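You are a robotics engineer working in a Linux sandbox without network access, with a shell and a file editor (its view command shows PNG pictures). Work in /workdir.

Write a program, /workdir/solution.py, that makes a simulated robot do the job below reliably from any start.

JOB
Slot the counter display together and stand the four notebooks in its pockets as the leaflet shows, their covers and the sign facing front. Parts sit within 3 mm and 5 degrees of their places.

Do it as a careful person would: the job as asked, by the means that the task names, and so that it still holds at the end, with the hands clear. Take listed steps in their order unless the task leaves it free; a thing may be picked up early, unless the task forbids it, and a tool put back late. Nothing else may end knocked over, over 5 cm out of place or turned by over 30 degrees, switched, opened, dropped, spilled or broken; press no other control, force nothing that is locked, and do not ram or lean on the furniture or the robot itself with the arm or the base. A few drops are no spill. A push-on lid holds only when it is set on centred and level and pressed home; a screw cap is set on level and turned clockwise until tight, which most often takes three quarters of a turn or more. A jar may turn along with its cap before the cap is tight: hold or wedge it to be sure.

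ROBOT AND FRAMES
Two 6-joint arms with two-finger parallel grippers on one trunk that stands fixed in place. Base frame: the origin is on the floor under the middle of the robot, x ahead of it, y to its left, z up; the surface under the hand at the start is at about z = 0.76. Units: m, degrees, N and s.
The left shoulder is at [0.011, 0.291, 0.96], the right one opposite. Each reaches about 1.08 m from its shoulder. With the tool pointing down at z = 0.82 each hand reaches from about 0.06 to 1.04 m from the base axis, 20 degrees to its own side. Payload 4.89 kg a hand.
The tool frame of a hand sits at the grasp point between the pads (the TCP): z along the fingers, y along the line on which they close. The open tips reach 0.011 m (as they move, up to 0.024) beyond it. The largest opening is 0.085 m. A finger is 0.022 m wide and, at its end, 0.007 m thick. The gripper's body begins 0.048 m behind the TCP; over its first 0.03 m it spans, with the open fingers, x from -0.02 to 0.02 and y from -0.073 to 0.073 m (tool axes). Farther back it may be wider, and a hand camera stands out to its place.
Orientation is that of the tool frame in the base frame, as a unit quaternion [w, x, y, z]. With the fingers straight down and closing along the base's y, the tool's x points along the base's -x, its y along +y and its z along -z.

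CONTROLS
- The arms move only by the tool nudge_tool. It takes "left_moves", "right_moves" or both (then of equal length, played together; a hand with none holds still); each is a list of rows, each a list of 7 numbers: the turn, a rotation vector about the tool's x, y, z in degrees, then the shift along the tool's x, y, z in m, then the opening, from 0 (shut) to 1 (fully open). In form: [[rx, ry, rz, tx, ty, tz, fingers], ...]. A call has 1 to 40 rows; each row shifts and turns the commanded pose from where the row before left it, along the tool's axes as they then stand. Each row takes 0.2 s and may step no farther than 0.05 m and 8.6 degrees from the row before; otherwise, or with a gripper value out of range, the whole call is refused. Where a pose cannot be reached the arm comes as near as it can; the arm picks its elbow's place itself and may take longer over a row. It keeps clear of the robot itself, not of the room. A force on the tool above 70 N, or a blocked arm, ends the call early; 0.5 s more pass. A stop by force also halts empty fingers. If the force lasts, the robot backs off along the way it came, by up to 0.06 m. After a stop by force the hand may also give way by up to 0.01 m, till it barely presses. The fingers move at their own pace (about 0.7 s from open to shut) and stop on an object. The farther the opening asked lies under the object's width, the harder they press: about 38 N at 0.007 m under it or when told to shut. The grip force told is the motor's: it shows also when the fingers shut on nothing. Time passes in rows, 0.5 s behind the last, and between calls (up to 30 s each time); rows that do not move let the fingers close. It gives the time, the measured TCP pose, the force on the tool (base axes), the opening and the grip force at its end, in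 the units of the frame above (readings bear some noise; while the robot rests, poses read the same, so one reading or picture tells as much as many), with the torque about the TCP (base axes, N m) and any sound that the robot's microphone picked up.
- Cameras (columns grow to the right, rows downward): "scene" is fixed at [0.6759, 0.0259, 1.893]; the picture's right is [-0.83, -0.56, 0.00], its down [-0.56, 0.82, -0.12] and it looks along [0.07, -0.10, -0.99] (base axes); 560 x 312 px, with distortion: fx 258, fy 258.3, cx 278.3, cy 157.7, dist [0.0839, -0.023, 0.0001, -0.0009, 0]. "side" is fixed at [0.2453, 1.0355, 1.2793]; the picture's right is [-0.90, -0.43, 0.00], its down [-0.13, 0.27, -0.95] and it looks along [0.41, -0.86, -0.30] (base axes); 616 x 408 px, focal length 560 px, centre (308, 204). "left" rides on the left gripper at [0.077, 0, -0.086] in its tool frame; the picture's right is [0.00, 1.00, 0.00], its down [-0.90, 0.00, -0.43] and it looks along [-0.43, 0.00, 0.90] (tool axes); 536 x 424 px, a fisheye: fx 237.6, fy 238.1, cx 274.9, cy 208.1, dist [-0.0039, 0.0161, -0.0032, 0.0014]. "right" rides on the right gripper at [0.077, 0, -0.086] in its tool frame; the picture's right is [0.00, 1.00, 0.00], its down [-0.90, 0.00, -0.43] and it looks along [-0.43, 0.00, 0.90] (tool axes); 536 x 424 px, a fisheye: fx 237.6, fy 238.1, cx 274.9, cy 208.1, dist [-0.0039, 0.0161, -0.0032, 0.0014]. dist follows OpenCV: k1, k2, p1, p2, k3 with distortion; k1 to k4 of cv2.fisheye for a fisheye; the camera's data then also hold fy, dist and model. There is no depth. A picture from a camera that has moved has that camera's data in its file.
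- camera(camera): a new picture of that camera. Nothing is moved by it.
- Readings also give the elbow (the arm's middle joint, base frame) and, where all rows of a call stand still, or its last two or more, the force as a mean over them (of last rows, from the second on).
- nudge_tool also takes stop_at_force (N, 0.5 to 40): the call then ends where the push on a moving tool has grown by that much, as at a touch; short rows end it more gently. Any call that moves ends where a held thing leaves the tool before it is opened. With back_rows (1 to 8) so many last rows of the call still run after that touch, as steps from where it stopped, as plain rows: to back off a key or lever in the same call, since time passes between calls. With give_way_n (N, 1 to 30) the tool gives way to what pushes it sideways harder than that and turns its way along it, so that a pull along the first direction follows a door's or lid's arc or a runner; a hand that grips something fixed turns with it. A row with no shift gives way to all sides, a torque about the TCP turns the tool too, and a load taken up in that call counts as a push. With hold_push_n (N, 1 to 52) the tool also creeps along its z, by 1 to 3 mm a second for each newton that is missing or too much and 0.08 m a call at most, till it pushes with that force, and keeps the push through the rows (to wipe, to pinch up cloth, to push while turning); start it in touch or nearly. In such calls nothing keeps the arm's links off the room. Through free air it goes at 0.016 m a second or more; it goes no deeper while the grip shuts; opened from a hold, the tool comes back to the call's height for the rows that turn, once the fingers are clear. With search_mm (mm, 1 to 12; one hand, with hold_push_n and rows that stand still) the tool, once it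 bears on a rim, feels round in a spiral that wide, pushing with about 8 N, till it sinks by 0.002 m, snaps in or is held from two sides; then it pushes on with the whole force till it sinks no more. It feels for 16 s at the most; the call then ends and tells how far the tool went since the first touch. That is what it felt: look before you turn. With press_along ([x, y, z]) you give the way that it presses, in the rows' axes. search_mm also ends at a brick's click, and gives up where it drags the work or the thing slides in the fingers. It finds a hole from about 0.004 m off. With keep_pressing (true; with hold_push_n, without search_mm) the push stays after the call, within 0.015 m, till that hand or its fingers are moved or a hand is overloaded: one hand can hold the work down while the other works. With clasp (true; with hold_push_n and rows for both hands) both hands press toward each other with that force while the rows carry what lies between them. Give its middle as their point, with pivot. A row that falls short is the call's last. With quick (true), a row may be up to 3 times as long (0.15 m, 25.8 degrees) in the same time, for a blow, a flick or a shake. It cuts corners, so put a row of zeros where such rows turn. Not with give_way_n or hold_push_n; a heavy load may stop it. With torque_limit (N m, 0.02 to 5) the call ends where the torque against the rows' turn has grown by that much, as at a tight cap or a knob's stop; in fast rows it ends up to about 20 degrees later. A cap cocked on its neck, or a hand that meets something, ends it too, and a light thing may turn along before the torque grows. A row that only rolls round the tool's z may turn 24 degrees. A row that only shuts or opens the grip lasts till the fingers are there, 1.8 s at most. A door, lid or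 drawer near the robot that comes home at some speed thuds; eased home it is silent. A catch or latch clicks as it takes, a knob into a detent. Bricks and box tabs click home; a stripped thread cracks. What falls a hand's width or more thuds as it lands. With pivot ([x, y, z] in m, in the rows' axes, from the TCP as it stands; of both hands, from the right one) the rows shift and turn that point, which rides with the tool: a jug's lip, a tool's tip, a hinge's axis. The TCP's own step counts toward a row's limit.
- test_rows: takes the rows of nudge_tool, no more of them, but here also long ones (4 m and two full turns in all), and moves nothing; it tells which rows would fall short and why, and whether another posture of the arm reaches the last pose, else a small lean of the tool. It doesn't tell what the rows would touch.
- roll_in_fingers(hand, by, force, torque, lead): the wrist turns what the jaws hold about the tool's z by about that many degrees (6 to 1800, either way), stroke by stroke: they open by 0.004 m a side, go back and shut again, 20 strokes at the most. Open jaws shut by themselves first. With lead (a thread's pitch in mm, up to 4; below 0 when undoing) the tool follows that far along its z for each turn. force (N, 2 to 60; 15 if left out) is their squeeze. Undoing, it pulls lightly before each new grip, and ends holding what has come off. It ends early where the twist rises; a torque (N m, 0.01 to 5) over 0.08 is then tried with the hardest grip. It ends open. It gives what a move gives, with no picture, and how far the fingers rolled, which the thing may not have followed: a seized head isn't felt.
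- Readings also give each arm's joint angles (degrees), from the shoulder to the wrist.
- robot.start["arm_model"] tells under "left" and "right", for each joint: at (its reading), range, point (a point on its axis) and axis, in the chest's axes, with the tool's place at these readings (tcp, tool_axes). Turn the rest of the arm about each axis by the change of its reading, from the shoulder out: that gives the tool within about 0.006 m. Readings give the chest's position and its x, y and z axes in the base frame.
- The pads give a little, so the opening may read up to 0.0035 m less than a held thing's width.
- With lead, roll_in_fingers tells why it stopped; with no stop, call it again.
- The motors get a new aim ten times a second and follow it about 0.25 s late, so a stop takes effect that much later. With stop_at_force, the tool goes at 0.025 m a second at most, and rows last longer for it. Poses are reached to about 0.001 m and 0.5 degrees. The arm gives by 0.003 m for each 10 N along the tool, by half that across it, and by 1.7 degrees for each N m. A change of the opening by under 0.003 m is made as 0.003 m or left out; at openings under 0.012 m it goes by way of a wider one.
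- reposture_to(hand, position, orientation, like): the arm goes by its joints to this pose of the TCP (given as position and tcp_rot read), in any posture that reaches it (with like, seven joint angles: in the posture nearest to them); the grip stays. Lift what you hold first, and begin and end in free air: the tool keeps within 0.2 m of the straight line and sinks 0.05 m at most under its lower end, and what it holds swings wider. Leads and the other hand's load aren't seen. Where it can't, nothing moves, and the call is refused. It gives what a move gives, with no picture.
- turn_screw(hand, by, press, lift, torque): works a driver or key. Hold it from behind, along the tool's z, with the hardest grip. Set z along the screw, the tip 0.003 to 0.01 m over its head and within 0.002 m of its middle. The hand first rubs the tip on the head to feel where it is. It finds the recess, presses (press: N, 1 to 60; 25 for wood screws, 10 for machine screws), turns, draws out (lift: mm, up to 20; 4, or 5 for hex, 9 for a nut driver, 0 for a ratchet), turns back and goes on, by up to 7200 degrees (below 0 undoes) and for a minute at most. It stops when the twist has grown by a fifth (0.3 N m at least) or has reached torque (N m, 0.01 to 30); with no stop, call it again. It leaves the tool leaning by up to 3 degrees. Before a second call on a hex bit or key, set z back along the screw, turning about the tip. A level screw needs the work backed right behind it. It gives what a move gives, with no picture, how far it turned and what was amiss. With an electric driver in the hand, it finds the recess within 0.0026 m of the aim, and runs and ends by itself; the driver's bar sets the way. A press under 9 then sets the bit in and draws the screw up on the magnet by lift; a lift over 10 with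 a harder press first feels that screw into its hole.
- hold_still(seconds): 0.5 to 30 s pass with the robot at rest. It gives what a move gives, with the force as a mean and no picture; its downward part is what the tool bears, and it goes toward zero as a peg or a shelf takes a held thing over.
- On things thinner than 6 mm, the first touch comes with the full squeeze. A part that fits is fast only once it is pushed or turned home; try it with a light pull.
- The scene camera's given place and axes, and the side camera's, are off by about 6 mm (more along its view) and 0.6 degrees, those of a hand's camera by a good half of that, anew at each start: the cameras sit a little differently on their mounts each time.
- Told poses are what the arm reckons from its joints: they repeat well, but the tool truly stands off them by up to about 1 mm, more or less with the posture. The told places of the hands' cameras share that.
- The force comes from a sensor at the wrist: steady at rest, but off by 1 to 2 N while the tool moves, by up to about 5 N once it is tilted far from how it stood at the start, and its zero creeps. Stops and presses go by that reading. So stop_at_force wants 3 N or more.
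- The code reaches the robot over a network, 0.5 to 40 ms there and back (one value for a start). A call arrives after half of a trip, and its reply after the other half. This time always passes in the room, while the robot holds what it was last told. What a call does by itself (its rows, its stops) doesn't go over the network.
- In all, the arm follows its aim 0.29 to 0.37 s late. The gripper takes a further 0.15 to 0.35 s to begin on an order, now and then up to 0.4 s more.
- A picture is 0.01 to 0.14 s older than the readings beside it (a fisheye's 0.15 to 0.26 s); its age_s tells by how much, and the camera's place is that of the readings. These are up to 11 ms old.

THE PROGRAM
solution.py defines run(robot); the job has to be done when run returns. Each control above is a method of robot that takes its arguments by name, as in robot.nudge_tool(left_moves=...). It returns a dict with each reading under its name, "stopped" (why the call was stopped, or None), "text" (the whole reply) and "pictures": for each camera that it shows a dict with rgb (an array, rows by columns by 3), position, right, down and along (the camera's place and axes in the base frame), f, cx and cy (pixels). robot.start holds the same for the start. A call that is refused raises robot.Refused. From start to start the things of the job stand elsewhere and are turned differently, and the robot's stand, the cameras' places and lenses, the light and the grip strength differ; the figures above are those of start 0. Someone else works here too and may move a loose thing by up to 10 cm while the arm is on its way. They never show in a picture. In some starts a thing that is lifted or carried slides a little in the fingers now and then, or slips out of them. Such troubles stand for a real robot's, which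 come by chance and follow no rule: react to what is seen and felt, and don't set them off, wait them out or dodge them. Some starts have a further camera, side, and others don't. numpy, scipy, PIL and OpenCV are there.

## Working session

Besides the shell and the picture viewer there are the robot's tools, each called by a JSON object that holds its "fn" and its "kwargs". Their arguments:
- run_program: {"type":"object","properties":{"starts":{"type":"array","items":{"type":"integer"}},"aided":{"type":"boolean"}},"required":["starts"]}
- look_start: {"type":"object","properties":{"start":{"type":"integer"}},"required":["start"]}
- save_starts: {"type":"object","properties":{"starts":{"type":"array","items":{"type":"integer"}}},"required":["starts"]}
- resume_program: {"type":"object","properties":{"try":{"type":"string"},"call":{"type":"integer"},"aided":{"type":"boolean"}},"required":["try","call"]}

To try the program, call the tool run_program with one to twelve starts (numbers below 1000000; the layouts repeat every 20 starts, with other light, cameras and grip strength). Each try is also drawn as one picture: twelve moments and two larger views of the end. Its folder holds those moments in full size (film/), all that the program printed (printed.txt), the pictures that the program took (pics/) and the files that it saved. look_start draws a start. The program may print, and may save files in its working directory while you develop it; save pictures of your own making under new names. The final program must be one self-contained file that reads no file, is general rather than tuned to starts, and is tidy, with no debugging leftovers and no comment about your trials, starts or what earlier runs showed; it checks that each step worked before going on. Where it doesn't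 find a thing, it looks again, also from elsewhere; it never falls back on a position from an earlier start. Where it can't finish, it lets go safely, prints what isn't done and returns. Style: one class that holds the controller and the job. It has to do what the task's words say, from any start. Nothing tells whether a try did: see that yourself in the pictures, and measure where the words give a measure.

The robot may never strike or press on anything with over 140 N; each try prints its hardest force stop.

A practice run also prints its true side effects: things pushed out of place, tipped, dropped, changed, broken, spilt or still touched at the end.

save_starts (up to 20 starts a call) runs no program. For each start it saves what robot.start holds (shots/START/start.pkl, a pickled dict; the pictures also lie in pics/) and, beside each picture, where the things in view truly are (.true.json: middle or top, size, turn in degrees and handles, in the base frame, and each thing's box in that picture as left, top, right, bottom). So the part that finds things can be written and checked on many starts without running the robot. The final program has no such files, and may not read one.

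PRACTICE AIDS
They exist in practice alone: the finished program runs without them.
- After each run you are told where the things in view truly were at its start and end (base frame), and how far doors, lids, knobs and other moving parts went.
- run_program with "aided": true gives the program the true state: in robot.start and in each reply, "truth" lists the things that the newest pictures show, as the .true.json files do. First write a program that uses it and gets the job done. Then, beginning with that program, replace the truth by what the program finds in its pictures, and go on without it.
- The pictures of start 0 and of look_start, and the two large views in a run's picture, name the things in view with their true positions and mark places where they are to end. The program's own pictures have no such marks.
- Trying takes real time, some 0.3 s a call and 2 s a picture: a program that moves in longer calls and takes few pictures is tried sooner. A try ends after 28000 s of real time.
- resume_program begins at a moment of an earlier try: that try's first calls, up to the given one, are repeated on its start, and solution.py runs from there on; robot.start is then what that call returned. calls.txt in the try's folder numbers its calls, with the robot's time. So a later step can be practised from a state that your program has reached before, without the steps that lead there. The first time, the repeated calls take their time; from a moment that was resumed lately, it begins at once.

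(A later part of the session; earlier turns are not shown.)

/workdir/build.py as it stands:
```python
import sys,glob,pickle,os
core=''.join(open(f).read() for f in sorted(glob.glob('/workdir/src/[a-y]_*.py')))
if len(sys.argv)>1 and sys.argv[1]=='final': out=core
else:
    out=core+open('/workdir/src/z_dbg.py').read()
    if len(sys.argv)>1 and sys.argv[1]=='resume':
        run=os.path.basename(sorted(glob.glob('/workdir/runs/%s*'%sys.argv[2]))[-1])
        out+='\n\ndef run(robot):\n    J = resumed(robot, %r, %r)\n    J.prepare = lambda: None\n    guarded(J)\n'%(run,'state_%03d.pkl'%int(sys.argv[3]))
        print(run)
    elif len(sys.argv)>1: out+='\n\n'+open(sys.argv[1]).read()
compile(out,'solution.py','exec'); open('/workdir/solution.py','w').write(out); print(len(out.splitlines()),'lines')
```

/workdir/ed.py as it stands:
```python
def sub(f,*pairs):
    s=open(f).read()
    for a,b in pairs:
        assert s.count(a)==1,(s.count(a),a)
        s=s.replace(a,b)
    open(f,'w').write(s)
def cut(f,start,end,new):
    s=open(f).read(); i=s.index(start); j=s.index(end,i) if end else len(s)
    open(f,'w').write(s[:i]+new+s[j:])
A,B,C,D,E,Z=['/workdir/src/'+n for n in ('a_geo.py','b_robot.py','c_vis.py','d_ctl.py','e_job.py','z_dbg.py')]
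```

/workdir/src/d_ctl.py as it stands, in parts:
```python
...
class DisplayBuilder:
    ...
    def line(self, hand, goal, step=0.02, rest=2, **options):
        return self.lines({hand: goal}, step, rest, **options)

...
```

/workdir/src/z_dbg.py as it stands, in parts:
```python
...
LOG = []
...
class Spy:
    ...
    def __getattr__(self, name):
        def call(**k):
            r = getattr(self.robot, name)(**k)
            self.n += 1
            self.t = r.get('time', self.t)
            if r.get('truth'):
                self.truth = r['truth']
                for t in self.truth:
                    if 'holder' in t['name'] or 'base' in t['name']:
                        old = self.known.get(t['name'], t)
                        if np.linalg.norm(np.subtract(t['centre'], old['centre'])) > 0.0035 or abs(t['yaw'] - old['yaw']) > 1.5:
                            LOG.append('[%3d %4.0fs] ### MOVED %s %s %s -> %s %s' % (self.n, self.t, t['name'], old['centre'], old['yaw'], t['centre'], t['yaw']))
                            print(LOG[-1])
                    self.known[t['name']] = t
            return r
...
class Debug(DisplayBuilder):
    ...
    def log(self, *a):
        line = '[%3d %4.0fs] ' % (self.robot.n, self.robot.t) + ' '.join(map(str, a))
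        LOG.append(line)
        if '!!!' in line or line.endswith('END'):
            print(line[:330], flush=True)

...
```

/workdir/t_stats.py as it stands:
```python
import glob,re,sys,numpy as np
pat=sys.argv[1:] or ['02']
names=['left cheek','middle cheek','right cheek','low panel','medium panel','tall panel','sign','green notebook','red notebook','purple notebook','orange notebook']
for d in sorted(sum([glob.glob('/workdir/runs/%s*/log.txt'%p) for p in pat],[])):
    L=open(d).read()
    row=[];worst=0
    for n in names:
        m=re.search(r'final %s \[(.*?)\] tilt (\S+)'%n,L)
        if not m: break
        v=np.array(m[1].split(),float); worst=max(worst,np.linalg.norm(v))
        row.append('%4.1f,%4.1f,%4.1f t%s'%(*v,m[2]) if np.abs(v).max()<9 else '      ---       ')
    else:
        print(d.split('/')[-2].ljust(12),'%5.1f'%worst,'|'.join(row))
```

{"fn": "run_program", "kwargs": {"starts": [40,41,42,43], "aided": true}}

```text
start 40: the program ran to its end; ended at 2160 s after 708 calls; force stops 0; side effects: none; picture: runs/030_start40/film.png
truly, at the start (base frame, m): plywood cheek middle [0.843, -0.259, 0.816], turned -106.0 degrees; plywood cheek middle [0.832, -0.298, 0.816], turned -106.0 degrees; plywood cheek middle [0.82, -0.336, 0.816], turned -106.0 degrees; low cross panel middle [0.751, 0.201, 0.795], turned -62.0 degrees; medium cross panel middle [0.795, 0.224, 0.808], turned -62.0 degrees; tall cross panel middle [0.839, 0.247, 0.82], turned -62.0 degrees; display sign middle [0.881, 0.269, 0.881], turned -62.0 degrees; green display notebook middle [0.722, -0.474, 0.841], turned -103.0 degrees; purple display notebook middle [0.77, -0.485, 0.841], turned -103.0 degrees; red display notebook middle [0.819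, -0.496, 0.841], turned -103.0 degrees; orange display notebook middle [0.868, -0.507, 0.841], turned -103.0 degrees; panel holder middle [0.817, 0.235, 0.775], turned -62.0 degrees; notebook holder middle [0.795, -0.49, 0.781], turned -103.0 degrees
truly, at the end (base frame, m): plywood cheek middle [0.85, 0.022, 0.812], turned -90.0 degrees; plywood cheek middle [0.85, -0.081, 0.812], turned -90.0 degrees; plywood cheek middle [0.85, -0.184, 0.812], turned -90.0 degrees; low cross panel middle [0.818, -0.08, 0.808], turned -90.0 degrees; medium cross panel middle [0.834, -0.08, 0.82], turned -90.0 degrees; tall cross panel middle [0.85, -0.081, 0.833], turned -90.0 degrees; display sign middle [0.88, -0.081, 0.893], turned -90.0 degrees; green display notebook middle [0.826, -0.132, 0.853], turned -90.0 degrees; purple display notebook middle [0.837, -0.131, 0.883], turned -90.0 degrees; red display notebook middle [0.827, -0.029, 0.853], turned -90.0 degrees; orange display notebook middle [0.838, -0.029, 0.883], turned -90.0 degrees
ook False at [ 818.9  -216.83  982.8 ] normal [ 1.   -0.05 -0.  ] up [-0. -0.  1.] sup 0.47 vs truth [ -3.1   99.17 149.8 ] yaw -40.8 tilt 90 case 64
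[362 1032s] !!! FAIL LookupError('the green notebook is lost')
the green notebook is lost; trying again
[376 1084s] !!! hunt green notebook False at [ 818.9  -216.83  982.8 ] normal [ 1.   -0.05 -0.  ] up [-0. -0.  1.] sup 0.51 vs truth [ -3.1   99.17 149.8 ] yaw -40.8 tilt 90 case 68
[388 1130s] !!! hunt green notebook False at [ 818.9  -216.83  982.8 ] normal [ 1.   -0.05 -0.  ] up [-0. -0.  1.] sup 0.44 vs truth [ -3.1   99.17 149.8 ] yaw -40.8 tilt 90 case 71
[400 1179s] !!! hunt green notebook False at [ 818.9  -216.83  982.8 ] normal [ 1.   -0.05 -0.  ] up [-0. -0.  1.] sup 0.37 vs truth [ -3.1   99.17 149.8 ] yaw -40.8 tilt 90 case 74
[416 1235s] !!! hunt green notebook False at [ 818.9  -216.83  982.8 ] normal [ 1.   -0.05 -0.  ] up [-0. -0.  1.] sup 0.52 vs truth [ -3.1   99.17 149.8 ] yaw -40.8 tilt 90 case 77
[416 1235s] !!! FAIL LookupError('the green notebook is lost')
the green notebook is lost; trying again
[430 1288s] !!! hunt green notebook True at [ 821.4  -315.56  832.34] normal [1.   0.03 0.  ] up [ 0.03 -1.   -0.  ] sup 0.77 vs truth [-0.6   0.44 -0.66] yaw -25.1 tilt 90 case 81
[440 1347s] !!! hand_over from right
[457 1402s] !!! hand_over from left
[556 1672s] !!! DROP orange notebook hover 0.95 [ -7.26  51.88 246.37]
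[558 1675s] !!! FAIL RuntimeError('the orange notebook left the fingers')
the orange notebook left the fingers; trying again
[570 1707s] !!! hunt orange notebook False at [ 842.87  -29.12 1006.61] normal [ 1.   -0.    0.01] up [-0.01 -0.01  1.  ] sup 0.45 vs truth [  3.87  17.88 103.61] yaw -1.2 tilt 18 case 105
[583 1755s] !!! hunt orange notebook False at [ 842.87  -29.12 1006.61] normal [ 1.   -0.    0.01] up [-0.01 -0.01  1.  ] sup 0.54 vs truth [  3.87  17.88 103.61] yaw -1.2 tilt 18 case 108
[596 1804s] !!! hunt orange notebook True at [838.9  -44.24 905.6 ] normal [ 1.   -0.03  0.07] up [-0.07 -0.24  0.97] sup 0.62 vs truth [-0.1   2.76  2.6 ] yaw -1.5 tilt 18 case 112
[618 1887s] !!! get_past True
[638 1942s] !!! DROP sign hover 0.86 [ 45.28  34.13 258.47]
[640 1945s] !!! FAIL RuntimeError('the sign left the fingers')
the sign left the fingers; trying again
[651 1978s] !!! hunt sign True at [918.71   4.4  838.66] normal [ 0.7  -0.01  0.72] up [-0.72  0.01  0.7 ] sup 0.81 vs truth [-0.29 -0.6  -1.34] yaw 0.2 tilt 46 case 121
The display is complete.
[708 2160s] END

start 41: the program ran to its end; ended at 1367 s after 432 calls; force stops 0; side effects: none; picture: runs/030_start41/film.png
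truly, at the start (base frame, m): plywood cheek middle [0.716, -0.226, 0.816], turned -122.0 degrees; plywood cheek middle [0.695, -0.261, 0.816], turned -122.0 degrees; plywood cheek middle [0.674, -0.295, 0.816], turned -122.0 degrees; low cross panel middle [0.63, 0.297, 0.795], turned -91.0 degrees; medium cross panel middle [0.68, 0.296, 0.808], turned -91.0 degrees; tall cross panel middle [0.73, 0.295, 0.82], turned -91.0 degrees; display sign middle [0.777, 0.294, 0.881], turned -91.0 degrees; green display notebook middle [0.739, -0.404, 0.841], turned -107.0 degrees; purple display notebook middle [0.787, -0.419, 0.841], turned -107.0 degrees; red display notebook middle [0.834, -0.434, 0.841], turned -107.0 degrees; orange display notebook middle [0.882, -0.449, 0.841], turned -107.0 degrees; panel holder middle [0.705, 0.295, 0.775], turned -91.0 degrees; display base middle [0.75, -0.03, 0.785], turned -90.0 degrees
truly, at the end (base frame, m): plywood cheek middle [0.751, 0.069, 0.821], turned -82.0 degrees; plywood cheek middle [0.762, -0.027, 0.813], turned -81.0 degrees; plywood cheek middle [0.777, -0.128, 0.814], turned -82.0 degrees; low cross panel middle [0.515, -0.026, 0.762], turned -92.0 degrees; medium cross panel middle [0.711, -0.042, 0.828], turned -95.0 degrees; tall cross panel middle [0.73, 0.295, 0.82], turned -91.0 degrees; display sign middle [0.777, 0.294, 0.881], turned -91.0 degrees; green display notebook middle [0.739, -0.404, 0.841], turned -107.0 degrees; purple display notebook middle [0.787, -0.419, 0.841], turned -107.0 degrees; red display notebook middle [0.834, -0.434, 0.841], turned -107.0 degrees; orange display notebook middle [0.882, -0.449, 0.841], turned -107.0 degrees; panel holder middle [0.705, 0.295, 0.775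], turned -91.0 degrees; cheek holder middle [0.695, -0.261, 0.773], turned -122.0 degrees
1.09] yaw -0.4 tilt 90 case 36
[195  502s] !!! tip_up right along [0.03 1.   0.  ] cost 0.97 final True
[216  604s] !!! FAIL RuntimeError('the low panel does not swing up')
the low panel does not swing up; trying again
[229  642s] !!! hunt low panel True at [658.46   9.64 760.92] normal [-0.  0.  1.] up [-1.    0.03 -0.  ] sup 0.83 vs truth [ 0.46  0.64 -1.08] yaw 0.1 tilt 90 case 40
[229  642s] !!! slide right [658.46   9.64 787.14] [ 0.  0. -1.] [-144.89  -38.82    0.  ] 0.004
[250  735s] !!! hunt low panel False at [586.02  -9.77 760.92] normal [-0.  0.  1.] up [-1.    0.03 -0.  ] sup 0.38 vs truth [71.02 16.23 -1.08] yaw 0.1 tilt 90 case 43
[260  775s] !!! hunt low panel True at [681.67 296.51 818.44] normal [ 0.99 -0.04 -0.16] up [ 0.16 -0.01  0.99] sup 0.52 vs truth [166.67 322.51  56.44] yaw -0.4 tilt 90 case 44
[270  839s] !!! hand_over from right
[313  946s] !!! FAIL RuntimeError('the low panel does not sit right')
the low panel does not sit right; trying again
[326  984s] !!! hunt low panel True at [717.95 -30.55 845.49] normal [ 1.   0.  -0.1] up [ 0.1  -0.05  0.99] sup 0.68 vs truth [202.95  -4.55  83.49] yaw 1.8 tilt 90 case 54
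[335 1041s] ### MOVED display base [0.749, -0.03, 0.786] -90.0 -> [0.742, -0.029, 0.785] -90.0
[352 1086s] !!! FAIL RuntimeError('the low panel does not sit right')
the low panel does not sit right; trying again
[369 1131s] !!! hunt low panel True at [717.66 -31.57 830.03] normal [ 0.95 -0.02 -0.3 ] up [ 0.3  -0.02  0.95] sup 0.58 vs truth [202.66  -5.57  68.03] yaw 0.5 tilt 90 case 59
[378 1186s] !!! FAIL RuntimeError('the fingers missed the low panel')
the fingers missed the low panel; trying again
[390 1218s] !!! hunt low panel True at [713.62 -32.23 843.17] normal [ 0.96 -0.01 -0.28] up [ 0.28 -0.01  0.96] sup 0.69 vs truth [198.62  -6.23  81.17] yaw 1.5 tilt 90 case 64
[400 1276s] ### MOVED display base [0.745, -0.032, 0.785] -91.0 -> [0.732, -0.034, 0.787] -91.0
[401 1282s] ### MOVED display base [0.732, -0.034, 0.787] -91.0 -> [0.743, -0.026, 0.842] -81.0
[402 1284s] ### MOVED display base [0.743, -0.026, 0.842] -81.0 -> [0.761, -0.024, 0.8] -82.0
[411 1308s] !!! FAIL RuntimeError('the base is not to be found')
[411 1308s] !!! LOST low panel RuntimeError('the base is not to be found')
[424 1345s] ### MOVED display base [0.761, -0.025, 0.799] -82.0 -> [0.761, -0.026, 0.785] -82.0
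Not in place: low panel, medium panel, tall panel, green notebook, red notebook, purple notebook, orange notebook, sign
[432 1367s] END

start 42: the program ran to its end; ended at 2918 s after 945 calls; force stops 0; side effects: none; picture: runs/030_start42/film.png
truly, at the start (base frame, m): plywood cheek middle [0.782, -0.276, 0.816], turned -127.0 degrees; plywood cheek middle [0.758, -0.308, 0.816], turned -127.0 degrees; plywood cheek middle [0.734, -0.34, 0.816], turned -127.0 degrees; low cross panel middle [0.717, 0.218, 0.795], turned -83.0 degrees; medium cross panel middle [0.767, 0.224, 0.808], turned -83.0 degrees; tall cross panel middle [0.816, 0.229, 0.82], turned -83.0 degrees; display sign middle [0.863, 0.235, 0.881], turned -83.0 degrees; green display notebook middle [0.662, -0.452, 0.841], turned -98.0 degrees; purple display notebook middle [0.712, -0.459, 0.841], turned -98.0 degrees; red display notebook middle [0.761, -0.466, 0.841], turned -98.0 degrees; orange display notebook middle [0.811, -0.472, 0.841], turned -98.0 degrees; notebook holder middle [0.737, -0.462, 0.781], turned -98.0 degrees; cheek holder middle [0.758, -0.308, 0.773], turned -127.0 degrees
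truly, at the end (base frame, m): plywood cheek middle [0.8, 0.022, 0.812], turned -90.0 degrees; plywood cheek middle [0.801, -0.081, 0.812], turned -90.0 degrees; plywood cheek middle [0.802, -0.184, 0.812], turned -90.0 degrees; low cross panel middle [0.769, -0.08, 0.808], turned -90.0 degrees; medium cross panel middle [0.785, -0.081, 0.82], turned -90.0 degrees; tall cross panel middle [0.801, -0.081, 0.833], turned -90.0 degrees; display sign middle [0.831, -0.081, 0.893], turned -90.0 degrees; green display notebook middle [0.778, -0.132, 0.853], turned -90.0 degrees; purple display notebook middle [0.795, -0.132, 0.883], turned -90.0 degrees; red display notebook middle [0.778, -0.029, 0.853], turned -90.0 degrees; orange display notebook middle [0.639, -0.107, 0.764], turned -79.0 degrees
004.  ] normal [ 0.99 -0.12 -0.01] up [ 0.01 -0.    1.  ] sup 0.50 vs truth [  0.33  -1.18 171.  ] yaw 1.4 tilt 0 case 119
[582 1730s] !!! hunt green notebook True at [ 577.   -424.51  831.93] normal [ 0.99 -0.12 -0.  ] up [-0. -0.  1.] sup 0.90 vs truth [ 1.   -0.51 -1.07] yaw 1.0 tilt 0 case 120
[672 1986s] !!! DROP orange notebook hover 0.92 [ -1.12  54.96 254.05]
[674 1989s] !!! FAIL RuntimeError('the orange notebook left the fingers')
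the orange notebook left the fingers; trying again
[685 2017s] !!! hunt orange notebook True at [624.31 -34.41 762.36] normal [ 0.  0. -1.] up [0.98 0.17 0.  ] sup 0.80 vs truth [ 0.31  1.59 -1.64] yaw 0.0 tilt 90 case 140
[685 2017s] !!! tip_up right along [-0.17  0.98  0.  ] cost 0.42 final False
[720 2148s] !!! FAIL RuntimeError('the fingers missed the orange notebook')
the fingers missed the orange notebook; trying again
[734 2188s] !!! hunt orange notebook True at [630.68 -53.04 762.33] normal [ 0. -0. -1.] up [ 0.99  0.17 -0.  ] sup 0.81 vs truth [ 0.68  0.96 -1.67] yaw -0.2 tilt 90 case 144
[734 2188s] !!! tip_up right along [-0.17  0.99  0.  ] cost 0.42 final False
[766 2314s] !!! FAIL RuntimeError('the fingers missed the orange notebook')
the fingers missed the orange notebook; trying again
[783 2360s] !!! hunt orange notebook True at [633.42 -62.11 762.33] normal [ 0. -0. -1.] up [0.99 0.16 0.  ] sup 0.85 vs truth [ 0.42  0.89 -1.67] yaw 0.2 tilt 90 case 148
[783 2360s] !!! tip_up right along [-0.16  0.99  0.  ] cost 0.42 final False
[817 2490s] !!! FAIL RuntimeError('the fingers missed the orange notebook')
the fingers missed the orange notebook; trying again
[830 2529s] !!! hunt orange notebook True at [637.85 -83.9  762.35] normal [-0. -0. -1.] up [ 0.98  0.19 -0.  ] sup 0.61 vs truth [ 0.85 -3.9  -1.65] yaw 0.2 tilt 90 case 152
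[830 2529s] !!! tip_up right along [-0.19  0.98  0.  ] cost 0.41 final False
[844 2614s] !!! FAIL RuntimeError('the fingers pass the edge of the orange notebook')
the fingers pass the edge of the orange notebook; trying again
[857 2653s] !!! hunt orange notebook True at [638.64 -87.1  762.35] normal [-0. -0. -1.] up [ 0.98  0.19 -0.  ] sup 0.77 vs truth [ 0.64  0.9  -1.65] yaw 0.1 tilt 90 case 155
[857 2653s] !!! tip_up right along [-0.19  0.98  0.  ] cost 0.41 final False
[891 2787s] !!! FAIL RuntimeError('the fingers missed the orange notebook')
[891 2787s] !!! LOST orange notebook RuntimeError('the fingers missed the orange notebook')
Not in place: orange notebook
[945 2918s] END

start 43: the program ran to its end; ended at 1606 s after 564 calls; force stops 0; side effects: none; picture: runs/030_start43/film.png
truly, at the start (base frame, m): plywood cheek middle [0.754, -0.147, 0.816], turned -91.0 degrees; plywood cheek middle [0.753, -0.187, 0.816], turned -91.0 degrees; plywood cheek middle [0.753, -0.227, 0.816], turned -91.0 degrees; low cross panel middle [0.574, 0.33, 0.795], turned -95.0 degrees; medium cross panel middle [0.624, 0.326, 0.808], turned -95.0 degrees; tall cross panel middle [0.674, 0.321, 0.82], turned -95.0 degrees; display sign middle [0.721, 0.316, 0.881], turned -95.0 degrees; green display notebook middle [0.773, -0.376, 0.841], turned -74.0 degrees; purple display notebook middle [0.821, -0.362, 0.841], turned -74.0 degrees; red display notebook middle [0.869, -0.348, 0.841], turned -74.0 degrees; orange display notebook middle [0.917, -0.334, 0.841], turned -74.0 degrees; panel holder middle [0.649, 0.323, 0.775], turned -95.0 degrees; cheek holder middle [0.753, -0.187, 0.773], turned -91.0 degrees; display base middle [0.75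, 0.02, 0.785], turned -90.0 degrees; notebook holder middle [0.845, -0.355, 0.781], turned -74.0 degrees
truly, at the end (base frame, m): plywood cheek middle [0.75, 0.119, 0.812], turned -90.0 degrees; plywood cheek middle [0.75, 0.017, 0.812], turned -90.0 degrees; plywood cheek middle [0.75, -0.086, 0.812], turned -90.0 degrees; low cross panel middle [0.718, 0.017, 0.808], turned -90.0 degrees; medium cross panel middle [0.734, 0.017, 0.82], turned -90.0 degrees; tall cross panel middle [0.75, 0.017, 0.833], turned -90.0 degrees; display sign middle [0.78, 0.017, 0.893], turned -90.0 degrees; green display notebook middle [0.727, -0.036, 0.853], turned -90.0 degrees; purple display notebook middle [0.743, -0.035, 0.883], turned -90.0 degrees; red display notebook middle [0.726, 0.067, 0.853], turned -90.0 degrees; orange display notebook middle [0.742, 0.068, 0.883], turned -90.0 degrees; panel holder middle [0.648, 0.323, 0.775], turned -95.0 degrees
[ 74  190s] !!! DROP middle cheek hover 0.98 [  0.38  -0.16 112.82]
[ 76  194s] !!! FAIL RuntimeError('the middle cheek left the fingers')
the middle cheek left the fingers; trying again
[ 88  223s] !!! hunt middle cheek True at [752.9   44.98 816.66] normal [-0.35  0.68 -0.64] up [-0.03  0.68  0.73] sup 0.76 vs truth [ 0.9  -0.02 -3.34] yaw -11.5 tilt 43 case 20
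[198  549s] !!! DROP medium panel carry 0.25 [-161.66  293.75  157.95]
[200  553s] !!! FAIL RuntimeError('the medium panel left the fingers')
the medium panel left the fingers; trying again
[217  602s] !!! hunt medium panel True at [630.48 310.06 790.6 ] normal [-0.03  0.   -1.  ] up [ 1.   -0.09 -0.03] sup 0.80 vs truth [ 0.48  0.06 -1.4 ] yaw -0.1 tilt 90 case 36
[217  602s] !!! slide left [602.71 307.52 817.58] [ 0.  0. -1.] [-133.94 -323.36    0.  ] 0.004
[237  688s] !!! hunt medium panel True at [599.92 237.16 788.44] normal [ 0.02  0.24 -0.97] up [ 1.   -0.09  0.  ] sup 0.87 vs truth [-0.08  0.16 -1.56] yaw 0.9 tilt 90 case 39
[249  756s] !!! hand_over from right
[331  973s] !!! DROP tall panel hover 0.82 [  2.84  -9.19 198.09]
[333  976s] !!! FAIL RuntimeError('the tall panel left the fingers')
the tall panel left the fingers; trying again
[348 1018s] !!! hunt tall panel True at [750.76   8.6  891.75] normal [ 1.    0.   -0.02] up [0.02 0.   1.  ] sup 0.82 vs truth [-0.24  0.6  -0.25] yaw 0.3 tilt 1 case 56
The display is complete.
[564 1606s] END
```

```bash
cd /workdir && python3 - <<'E'
from ed import *
sub(Z,("""        if '!!!' in line or line.endswith('END'):
            print(line[:330], flush=True)""","""        if '!!!!' in line or 'LOST' in line or 'Traceback' in line:
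            print(line[:330], flush=True)"""),
("""                            print(LOG[-1])
""",""))
E
cat > lg.sh <<'E'
#!/bin/bash
# lg.sh RUN FROM TO [pattern]: log lines between two calls
awk -v a=$2 -v b=$3 '{n=substr($0,2,4)+0} n>=a && n<=b' /workdir/runs/$1/log.txt | grep -E "${4:-.}" | sed -E 's/ +/ /g; s/\[ /[/g; s/ \]/]/g' | cut -c1-${W:-230}
E
chmod +x lg.sh; for r in 40 41 42 43; do echo == $r; W=170 ./lg.sh 030_start$r 0 9999 'DROP|LOST|FAIL|mend|tip_up|slide|hand_over|MOVED' | grep -v 'left the fingers'; done; python3 t_stats.py 030
```

```text
== 40
[108 275s] !!! DROP right cheek hover 0.94 [-1.5 -105.88 114.43]
[165 454s] !!! DROP low panel lift 0.96 [-99.49 280.68 97.98]
[309 846s] !!! DROP green notebook carry 0.80 [-30.9 -136.84 222.98]
[362 1032s] !!! FAIL LookupError('the green notebook is lost')
[416 1235s] !!! FAIL LookupError('the green notebook is lost')
[440 1347s] !!! hand_over from right
[457 1402s] !!! hand_over from left
[556 1672s] !!! DROP orange notebook hover 0.95 [-7.26 51.88 246.37]
[638 1942s] !!! DROP sign hover 0.86 [45.28 34.13 258.47]
== 41
[82 204s] !!! DROP middle cheek lift 0.98 [-54.41 -229.83 114.82]
[177 455s] !!! DROP low panel hover 0.88 [-36.93 33.94 152.23]
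[195 502s] !!! tip_up right along [0.03 1. 0.] cost 0.97 final True
[216 604s] !!! FAIL RuntimeError('the low panel does not swing up')
[229 642s] !!! slide right [658.46 9.64 787.14] [0. 0. -1.] [-144.89 -38.82 0.] 0.004
[270 839s] !!! hand_over from right
[313 946s] !!! FAIL RuntimeError('the low panel does not sit right')
[335 1041s] ### MOVED display base [0.749, -0.03, 0.786] -90.0 -> [0.742, -0.029, 0.785] -90.0
[352 1086s] !!! FAIL RuntimeError('the low panel does not sit right')
[378 1186s] !!! FAIL RuntimeError('the fingers missed the low panel')
[400 1276s] ### MOVED display base [0.745, -0.032, 0.785] -91.0 -> [0.732, -0.034, 0.787] -91.0
[401 1282s] ### MOVED display base [0.732, -0.034, 0.787] -91.0 -> [0.743, -0.026, 0.842] -81.0
[402 1284s] ### MOVED display base [0.743, -0.026, 0.842] -81.0 -> [0.761, -0.024, 0.8] -82.0
[411 1308s] !!! FAIL RuntimeError('the base is not to be found')
[411 1308s] !!! LOST low panel RuntimeError('the base is not to be found')
[424 1345s] ### MOVED display base [0.761, -0.025, 0.799] -82.0 -> [0.761, -0.026, 0.785] -82.0
== 42
[74 186s] !!! DROP middle cheek lift 0.94 [-42.44 -228.12 114.54]
[142 448s] !!! hand_over from right
[187 595s] !!! hand_over from left
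[237 716s] !!! DROP right cheek carry 0.18 [-85.64 -256.99 141.37]
[327 976s] !!! DROP medium panel carry 0.19 [-95.72 305.96 155.78]
[413 1205s] !!! FAIL RuntimeError('the sign does not sit right')
[436 1282s] !!! FAIL RuntimeError('the sign does not sit right')
[453 1345s] !!! FAIL RuntimeError('the sign does not sit right')
[469 1406s] !!! FAIL RuntimeError('the sign does not sit right')
[553 1635s] !!! DROP green notebook carry 0.45 [-224.59 -346.29 244.19]
[672 1986s] !!! DROP orange notebook hover 0.92 [-1.12 54.96 254.05]
[685 2017s] !!! tip_up right along [-0.17 0.98 0.] cost 0.42 final False
[720 2148s] !!! FAIL RuntimeError('the fingers missed the orange notebook')
[734 2188s] !!! tip_up right along [-0.17 0.99 0.] cost 0.42 final False
[766 2314s] !!! FAIL RuntimeError('the fingers missed the orange notebook')
[783 2360s] !!! tip_up right along [-0.16 0.99 0.] cost 0.42 final False
[817 2490s] !!! FAIL RuntimeError('the fingers missed the orange notebook')
[830 2529s] !!! tip_up right along [-0.19 0.98 0.] cost 0.41 final False
[844 2614s] !!! FAIL RuntimeError('the fingers pass the edge of the orange notebook')
[857 2653s] !!! tip_up right along [-0.19 0.98 0.] cost 0.41 final False
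[891 2787s] !!! FAIL RuntimeError('the fingers missed the orange notebook')
[891 2787s] !!! LOST orange notebook RuntimeError('the fingers missed the orange notebook')
== 43
[74 190s] !!! DROP middle cheek hover 0.98 [0.38 -0.16 112.82]
[198 549s] !!! DROP medium panel carry 0.25 [-161.66 293.75 157.95]
[217 602s] !!! slide left [602.71 307.52 817.58] [0. 0. -1.] [-133.94 -323.36 0.] 0.004
[249 756s] !!! hand_over from right
[331 973s] !!! DROP tall panel hover 0.82 [2.84 -9.19 198.09]
030_start40    4.8  0.0,-1.0, 0.0 t2| 0.0,-1.0, 0.0 t1| 0.0,-1.0, 0.0 t1| 0.0, 0.0, 0.5 t1| 0.0, 0.0,-0.0 t1| 0.0,-1.0, 0.5 t0| 0.0,-1.0, 0.5 t0| 0.2,-0.5, 0.0 t0| 1.2,-0.5, 0.0 t0|-4.8, 0.5, 0.0 t4|-3.8,-0.5, 0.0 t5
030_start41  430.0       ---       | 1.0,-1.0, 1.0 t2| 1.7,-0.0, 2.0 t2|      ---       |      ---       |      ---       |      ---       |      ---       |      ---       |      ---       |      ---       
030_start42   33.4 -1.0,-1.0, 0.0 t1| 0.0,-1.0, 0.0 t1| 1.0,-1.0, 0.0 t1| 0.0, 0.0, 0.5 t1| 0.0,-1.0,-0.0 t1| 0.0,-1.0, 0.5 t1|-0.0,-1.0, 0.5 t0| 1.2,-0.5, 0.0 t0| 1.2,-0.5, 0.0 t0| 2.2,-0.5, 0.0 t0|      ---       
030_start43    2.0  0.0,-1.0, 0.0 t2| 0.0, 0.0, 0.0 t1| 0.0, 0.0, 0.0 t1| 0.0, 0.0, 0.5 t1| 0.0, 0.0,-0.0 t0| 0.0, 0.0, 0.5 t1| 0.0, 0.0, 0.5 t0| 1.2,-1.5, 0.0 t0| 0.2,-1.5, 0.0 t0| 1.2,-0.5, 0.0 t0| 0.2,-0.5, 0.0 t0
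```

```bash
cd /workdir && ./lg.sh 030_start42 672 770 | grep -v locate; ./lg.sh 030_start41 190 262 | grep -v locate
```

```text
[672 1986s] !!! DROP orange notebook hover 0.92 [-1.12 54.96 254.05]
[674 1989s] !!! FAIL RuntimeError('the orange notebook left the fingers')
[674 1989s] === MOVE orange notebook to base left x 0 z 0 lean 45 flip 0 cost 0.84
[685 2017s] !!! hunt orange notebook True at [624.31 -34.41 762.36] normal [0. 0. -1.] up [0.98 0.17 0.] sup 0.80 vs truth [0.31 1.59 -1.64] yaw 0.0 tilt 90 case 140
[685 2017s] !!! tip_up right along [-0.17 0.98 0.] cost 0.42 final False
[693 2069s] touch_down right [0.13 0.31 1.13] [0.4 -0.3 0.]
[699 2100s] touch_down left [0.19 -0.88 1.35] [0.4 -1.3 0.1]
[701 2105s] arc left [-0.6 7.1 0.9] 
[701 2105s] arc right [1.1 -7.7 0.6] 
[702 2106s] arc left [-1.4 7.9 0.4] 
[702 2106s] arc right [1.4 -10. 0.5] 
[703 2108s] arc left [-1.1 8.4 1.9] 
[703 2108s] arc right [1.9 -10.7 1.2] 
[704 2110s] arc left [-1.5 6.8 3.8] 
[704 2110s] arc right [2. -7. 0.3] 
[705 2112s] arc left [-2.8 11.7 7.7] 
[705 2112s] arc right [1. -9.7 -1.7] 
[706 2114s] arc left [-2. 7.7 7.9] 
[706 2114s] arc right [1.9 -7.6 -3.1] 
[707 2116s] arc left [-1.5 7.6 11.2] 
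[707 2116s] arc right [2.9 -7.4 -2.9] 
[708 2117s] arc left [-2. 7.2 15.3] 
[708 2117s] arc right [4.4 -10.4 -3.5] 
[709 2119s] arc left [-1.1 4.6 15.] 
[709 2119s] arc right [3.7 -12.2 -3.6] 
[710 2121s] send right 7 {} err [4.75 -3.68 5.93] [0.6 1.06 0.3] F [2.8 -11.2 -18.2] gap 0.0 []
[710 2121s] take right faces F [-2.3 8.8 16.5] [2.8 -11.2 -18.2]
[711 2123s] send right 3 {} err [-3.93 3.8 -5.94] [-0.08 -1.37 -0.16] F [0.5 -0.7 0.] gap 20.0 []
[715 2137s] sight False orange notebook [-0. 0. 0.] [-0. -0. -0.] match 0.21 sup 0.36 vs truth [0.99 -17.34 41.55] yaw 0.0 tilt 90 case 141
[720 2148s] missed gap 20.0
[720 2148s] !!! FAIL RuntimeError('the fingers missed the orange notebook')
[720 2148s] === MOVE orange notebook to base right x -6 z -27 lean 75 flip 0 cost 5.72
[734 2188s] !!! hunt orange notebook True at [630.68 -53.04 762.33] normal [0. -0. -1.] up [0.99 0.17 -0.] sup 0.81 vs truth [0.68 0.96 -1.67] yaw -0.2 tilt 90 case 144
[734 2188s] !!! tip_up right along [-0.17 0.99 0.] cost 0.42 final False
[741 2238s] touch_down right [0.47 -0.12 1.33] [0.3 0.1 -0.2]
[746 2268s] touch_down left [0.1 0.02 1.09] [0.5 -0.8 -0.4]
[748 2273s] arc left [-0.1 7.4 0.2] 
[748 2273s] arc right [1.4 -7.1 0.] 
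[749 2274s] arc left [-0.9 7.9 -0.6] 
[749 2274s] arc right [1.9 -9.3 -0.3] 
[750 2276s] arc left [-1.5 9.2 1.8] 
[750 2276s] arc right [1.3 -9. 1.] 
[751 2278s] arc left [0.4 7.9 3.2] 
[751 2278s] arc right [2.9 -8.2 -1.4] 
[752 2280s] arc left [-2.1 9.9 6.8] 
[752 2280s] arc right [2.1 -9.9 -1.7] 
[753 2282s] arc left [-1.3 8.5 8.4] 
[753 2282s] arc right [1.6 -9.5 -2.3] 
[754 2284s] arc left [-2. 8.1 11.6] 
[754 2284s] arc right [3.3 -10.4 -3.7] 
[755 2285s] arc left [-1.7 7.2 13.9] 
[755 2285s] arc right [3.9 -10.7 -3.2] 
[756 2287s] arc left [-1.3 4. 15.2] 
[756 2287s] arc right [3.8 -11.3 -2.8] 
[757 2289s] send right 7 {} err [5.22 -3.88 5.87] [0.39 0.96 0.48] F [2.6 -10.5 -18.1] gap 0.0 []
[757 2289s] take right faces F [-1.7 8.5 17.6] [2.6 -10.5 -18.1]
[758 2291s] send right 3 {} err [-4.45 3.2 -5.85] [0.01 -1.02 0.19] F [0.5 -1. 0.5] gap 20.0 []
[761 2303s] sight False orange notebook [-0. -0. 0.] [0. 0. 0.] match 0.16 sup 0.13 vs truth [4.47 -27.59 41.55] yaw 0.8 tilt 90 case 145
[766 2314s] missed gap 20.0
[766 2314s] !!! FAIL RuntimeError('the fingers missed the orange notebook')
[766 2314s] === MOVE orange notebook to base right x -6 z -32 lean 75 flip 0 cost 5.72
[195 502s] !!! hunt low panel True at [656.24 2.21 760.91] normal [-0. -0. 1.] up [-1. 0.03 -0.] sup 0.82 vs truth [0.24 0.21 -1.09] yaw -0.4 tilt 90 case 36
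[195 502s] !!! tip_up right along [0.03 1. 0.] cost 0.97 final True
[202 551s] touch_down right [0.56 0.03 0.86] [0.4 0.5 -0.1]
[207 581s] touch_down left [0.18 0.07 1.14] [0.4 0.1 0.3]
[209 586s] arc left [0.3 5.9 0.3] 
[209 586s] arc right [0.1 -4. -0.6] 
[210 588s] arc left [0.6 7.7 1.2] 
[210 588s] arc right [0.2 -6.9 -0.1] 
[211 591s] arc left [0.6 12.8 4.] 
[211 591s] arc right [-0.1 -11.7 0.1] 
[212 593s] arc left [0.8 9.2 4.8] 
[212 593s] arc right [-0.5 -8.5 0.3] 
[213 596s] arc left [0.5 14.7 11.1] 
[213 596s] arc right [0.9 -10.6 -3.2] 
[214 598s] arc left [0.6 9.1 9.] 
[214 598s] arc right [0.3 -7.9 -2.9] 
[215 601s] arc left [0.7 8.3 11.5] 
[215 601s] arc right [0.2 -10.1 -2.9] 
[216 604s] arc left [0.8 0.5 0.] 
[216 604s] arc right [0. 0.8 -0.2] 
[216 604s] !!! FAIL RuntimeError('the low panel does not swing up')
[216 604s] === MOVE low panel to base None x 0 z -55 lean 180 flip 0 cost inf
[229 642s] !!! hunt low panel True at [658.46 9.64 760.92] normal [-0. 0. 1.] up [-1. 0.03 -0.] sup 0.83 vs truth [0.46 0.64 -1.08] yaw 0.1 tilt 90 case 40
[229 642s] !!! slide right [658.46 9.64 787.14] [0. 0. -1.] [-144.89 -38.82 0.] 0.004
[235 693s] touch_down right [0.04 0.56 0.76] [0.3 0.1 0.]
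[236 701s] send right 36 {'stop_at_force': 25} err [-1.21 1.34 -3.9] [-0.11 -0.23 0.] F [4. 1.4 7.4] gap 0.0 []
[237 703s] send right 6 {} err [2.02 -0.07 3.9] [0.03 0.07 -0.11] F [0. -0.2 -1.1] gap 0.0 []
[250 735s] !!! hunt low panel False at [586.02 -9.77 760.92] normal [-0. 0. 1.] up [-1. 0.03 -0.] sup 0.38 vs truth [71.02 16.23 -1.08] yaw 0.1 tilt 90 case 43
[260 775s] !!! hunt low panel True at [681.67 296.51 818.44] normal [0.99 -0.04 -0.16] up [0.16 -0.01 0.99] sup 0.52 vs truth [166.67 322.51 56.44] yaw -0.4 tilt 90 case 44
[261 792s] take right faces F [0.3 0.2 0.3] [-0.2 0.4 -0.3]
```

```bash
cd /workdir && cat > x26.py <<'E'
def run(robot):
    r = robot.hold_still(seconds=0.5)
    print({k: v for k, v in r.items() if 'position' in k or 'force' in k})
    for c in ('left', 'right', 'scene'):
        r = robot.camera(camera=c)
        print(c, [t for t in r['truth'] if 'low' in t['name']])
E
python3 build.py x26.py
```

```text
2543 lines
```

{"fn": "resume_program", "kwargs": {"try": "030_start41", "call": 216, "aided": true}}

```text
start 41: the program ran to its end; ended at 605 s after 4 calls; force stops 0; side effects: none; picture: runs/031_start41/film.png
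truly, at the start (base frame, m): plywood cheek middle [0.716, -0.226, 0.816], turned -122.0 degrees; plywood cheek middle [0.695, -0.261, 0.816], turned -122.0 degrees; plywood cheek middle [0.674, -0.295, 0.816], turned -122.0 degrees; low cross panel middle [0.63, 0.297, 0.795], turned -91.0 degrees; medium cross panel middle [0.68, 0.296, 0.808], turned -91.0 degrees; tall cross panel middle [0.73, 0.295, 0.82], turned -91.0 degrees; display sign middle [0.777, 0.294, 0.881], turned -91.0 degrees; green display notebook middle [0.739, -0.404, 0.841], turned -107.0 degrees; purple display notebook middle [0.787, -0.419, 0.841], turned -107.0 degrees; red display notebook middle [0.834, -0.434, 0.841], turned -107.0 degrees; orange display notebook middle [0.882, -0.449, 0.841], turned -107.0 degrees; panel holder middle [0.705, 0.295, 0.775], turned -91.0 degrees; display base middle [0.75, -0.03, 0.785], turned -90.0 degrees
truly, at the end (base frame, m): plywood cheek middle [0.75, 0.074, 0.812], turned -90.0 degrees; plywood cheek middle [0.75, -0.029, 0.812], turned -90.0 degrees; plywood cheek middle [0.75, -0.133, 0.812], turned -90.0 degrees; low cross panel middle [0.658, 0.009, 0.762], turned -92.0 degrees; medium cross panel middle [0.68, 0.296, 0.808], turned -91.0 degrees; tall cross panel middle [0.73, 0.295, 0.82], turned -91.0 degrees; display sign middle [0.777, 0.294, 0.881], turned -91.0 degrees; green display notebook middle [0.739, -0.404, 0.841], turned -107.0 degrees; purple display notebook middle [0.787, -0.419, 0.841], turned -107.0 degrees; red display notebook middle [0.834, -0.434, 0.841], turned -107.0 degrees; orange display notebook middle [0.882, -0.449, 0.841], turned -107.0 degrees; cheek holder middle [0.695, -0.261, 0.773], turned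 -122.0 degrees; display base middle [0.75, -0.03, 0.785], turned -90.0 degrees; notebook holder middle [0.811, -0.426, 0.781], turned -107.0 degrees; leaflet middle [1.012, -0.029, 0.893], turned -92.0 degrees; panel holder middle [0.705, 0.295, 0.775], turned -91.0 degrees
{'left_position': [0.656, -0.0179, 0.9966], 'left_ft_force': [0.9, 0.5, 0.0], 'left_mean force': [0.84, 0.34, 0.09], 'left_grasp_force': 25.1, 'right_position': [0.6532, -0.1407, 0.7865], 'right_ft_force': [-0.4, 0.2, 0.1], 'right_mean force': [-0.05, 0.23, -0.08], 'right_grasp_force': 24.8, 'chest position': [-0.0001, -0.0001, 0.96]}
left [{'name': 'low cross panel', 'centre': [0.658, 0.009, 0.762], 'size': [0.236, 0.004, 0.055], 'yaw': -92.0, 'tilt': 90, 'foot_top_z': [0.76, 0.764]}]
right [{'name': 'low cross panel', 'centre': [0.658, 0.009, 0.762], 'size': [0.236, 0.004, 0.055], 'yaw': -92.0, 'tilt': 90, 'foot_top_z': [0.76, 0.764]}]
scene [{'name': 'low cross panel', 'centre': [0.658, 0.009, 0.762], 'size': [0.236, 0.004, 0.055], 'yaw': -92.0, 'tilt': 90, 'foot_top_z': [0.76, 0.764]}]
```

```bash
cd /workdir && ls runs | sed -n '/^021/,$p' | tr '\n' ' '; for r in 025_start9 026_start9 027_start9; do echo == $r; grep -E "tip_up|arc |touch_down|swing|RESCUED|FAIL" runs/$r/log.txt | grep -v "arc right" | sed -E 's/ +/ /g' | cut -c1-150 | head -70; done; sed -n '/def tip_up/,/def drag/p' src_026/e_job.py | head -50
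```

```text
021_start14 021_start9 022_start9 023_start9 024_start1 024_start11 024_start13 024_start19 024_start3 025_start9 026_start9 027_start9 028_start21 028_start23 028_start24 028_start37 029_start37 030_start40 030_start41 030_start42 030_start43 031_start41 == 025_start9
== 026_start9
== 027_start9
[ 69 180s] !!! FAIL RuntimeError('the fingers missed the left cheek')
[131 353s] !!! RESCUED left cheek
[196 542s] !!! RESCUED medium panel
[229 638s] !!! tip_up left along [ 0.26 -0.97 0. ] cost 0.44 final False
[235 670s] touch_down left [0.08 0.04 1.21] [ 0. 0.6 -0.3]
[240 694s] touch_down right [ 0.48 -0.06 1.71] [-0.6 0.8 -0.2]
[242 699s] arc left [-1.3 6.8 0.6] 
[243 701s] arc left [-2.2 9.3 1.2] 
[244 704s] arc left [-3.2 11. 1.1] 
[245 706s] arc left [-3.4 9.5 1.5] 
[246 709s] arc left [-3.3 9.8 1.5] 
[247 712s] arc left [-2.6 9.8 2. ] 
[248 714s] arc left [-2.4 6. 0.2] 
[249 717s] arc left [-0.6 6.8 -0.7] 
[250 719s] arc left [-2.4 6.4 -0.1] 
[309 888s] !!! RESCUED tall panel
[336 967s] !!! tip_up left along [ 1. -0.01 0. ] cost 0.36 final False
[341 998s] touch_down left [ 0.14 0.39 -0.29] [ 0.5 0.5 -0.8]
[346 1026s] touch_down right [-0.71 0.09 1.42] [-0.7 1.2 -0.2]
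[348 1031s] arc left [-6.5 0.4 -1. ] 
[349 1033s] arc left [-7.2 0.5 -0.6] 
[350 1036s] arc left [-0.5 1.2 1.3] 
[350 1036s] !!! FAIL RuntimeError('the sign does not swing up')
[368 1085s] !!! tip_up left along [ 1. -0.05 0. ] cost 0.39 final False
[373 1115s] touch_down left [ 0.02 -0.09 0.71] [ 0.3 0.6 -0.6]
[378 1143s] touch_down right [-0.5 0.57 1.59] [-0.5 0.1 0. ]
[380 1148s] arc left [-7. 0.9 -0.6] 
[381 1150s] arc left [-6.7 1.3 -0.4] 
[382 1153s] arc left [-0.2 0.7 0.5] 
[382 1153s] !!! FAIL RuntimeError('the sign does not swing up')
[395 1193s] !!! tip_up right along [-1. 0.07 0. ] cost 0.43 final False
[403 1241s] touch_down right [ 0.36 -0.15 1.01] [-0.6 0.3 0.2]
[408 1273s] touch_down left [-0.47 -0.2 0.01] [-0.9 1.1 -0.4]
[410 1279s] arc left [-6.2 1.5 -0.5] 
[411 1282s] arc left [-9.6 1.4 0. ] 
[412 1284s] arc left [-11.6 1.8 2.5] 
[413 1287s] arc left [-0.8 1.4 -0.6] 
[413 1287s] !!! FAIL RuntimeError('the sign does not swing up')
 self.tip_up(part, plan)
 File "solution.py", line 2363, in tip_up
 super().tip_up(part, plan)
 File "solution.py", line 1913, in tip_up
 raise RuntimeError(f"the {part.name} does not swing up")
RuntimeError: the sign does not swing up
    def tip_up(self, part, plan):
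        """Raise a lying part onto an edge with both hands, and grip it with the one that stopped it."""
        hand, pusher, along = plan.hand, OTHER[plan.hand], plan.tipping.hinge[:3, 0]
        self.park(pusher)
        self.touch_down(hand, frame(-4 * MM * along) @ plan.stop[0], 0.0)
        self.touch_down(pusher, frame(4 * MM * along) @ plan.push[0], MM)
        if not self.line(pusher, frame(-0.022 * along) @ self.aim[pusher], MM, stop_at_force=4):
            raise RuntimeError(f"the fingers pass the edge of the {part.name}")
        slid, set_off = (frame((self.tool(one) - way[0])[:3, 3])
                         for one, way in ((pusher, plan.push), (hand, plan.stop)))
        depth, rest, outward = 6 * MM, self.force(pusher), plan.tipping.path[:, :3, 0]
        for last in range(0, len(outward), 4):
            steps = np.clip(np.arange(last - 3, last + 3), 0, last)
            paths = {pusher: [frame(-depth * outward[step]) @ slid @ plan.push[step] for step in steps],
                     hand: list(set_off @ plan.stop[steps])}
            stopped = self.send(paths, stop_at_force=20)
            push = (self.force(pusher) - rest) @ outward[last]
            if stopped or push < 2.5:
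                raise RuntimeError(f"the {part.name} does not swing up")
            self.aim.update({one: path[-1] for one, path in paths.items()})
            depth += (10 - push) * 0.5 * MM
        part.pose, part.play = shift(*slid[:2, 3]) @ plan.tipping.pose, FREE_PLAY
        self.line(hand, frame(0.015 * (UP - along)) @ self.aim[hand], 0.005)
        self.take(part, plan.grip)
        self.line(pusher, shift(z=0.03) @ self.aim[pusher], 0.005)
        self.park(pusher)

    def plan_drag(self, part):
        """A hand and its way that slide a lying part to where it has more room; or None."""
        balls, others = placed(part.pose, plate_balls(part.shape, 0)), self.besides(part)
        centre, goals = (part.pose @ part.middle)[:3, 3], []
        for heading in np.arange(0, 360, 15) * DEG:
            steps = np.outer(np.arange(0, 0.3, 0.01), (np.cos(heading), np.sin(heading), 0))
            room = np.min([body_clearance(balls + np.insert(steps, 3, 0, 1)[:, None], body, 0.14)
                           for body in others], 0)
            x, y, _ = carry(inverse(self.base.pose), centre + steps).T
            free = np.cumprod(room > min(room[0], 4 * MM) - MM) * (x > -0.3) * (x < 0.15) * (np.abs(y) < 0.36)
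            merits = np.where(free, room - room[0] - 0.1 * np.linalg.norm(steps, axis=1), 0)
            goals.append((merits.max(), steps[merits.argmax()]))
        face = part.shape.skin[part.shape.skin[:, 1] @ part.pose[2, :3] > 0.5, 0]
        face = carry(part.pose, face[solid_distance(part.shape.solids[0], face * (1, 0, 1)) < -1.9 * MM])
        spots = np.random.default_rng(0).permutation(face)[:40]
        costs = 5 * np.linalg.norm(spots - centre, axis=1) + 60 * spots[:, 2]
        for merit, step in sorted(goals, key=lambda goal: -goal[0]):
            plans = []
            for index in np.argsort(costs)[::2] if merit > 0.01 else ():
                for hand, yaw in product(HANDS, around(90, 45)):
                    tool = frame(spots[index] + finger_tip(0) * UP) @ turn("z", yaw) @ DOWN
                    way = np.array([frame(share * step) @ tool for share in np.linspace(0, 1, 5)])
                    plans.append(Record(cost=costs[index] + self.strain(hand, way, part), hand=hand, way=way))grep: runs/025_start9/log.txt: No such file or directory
grep: runs/026_start9/log.txt: No such file or directory
```

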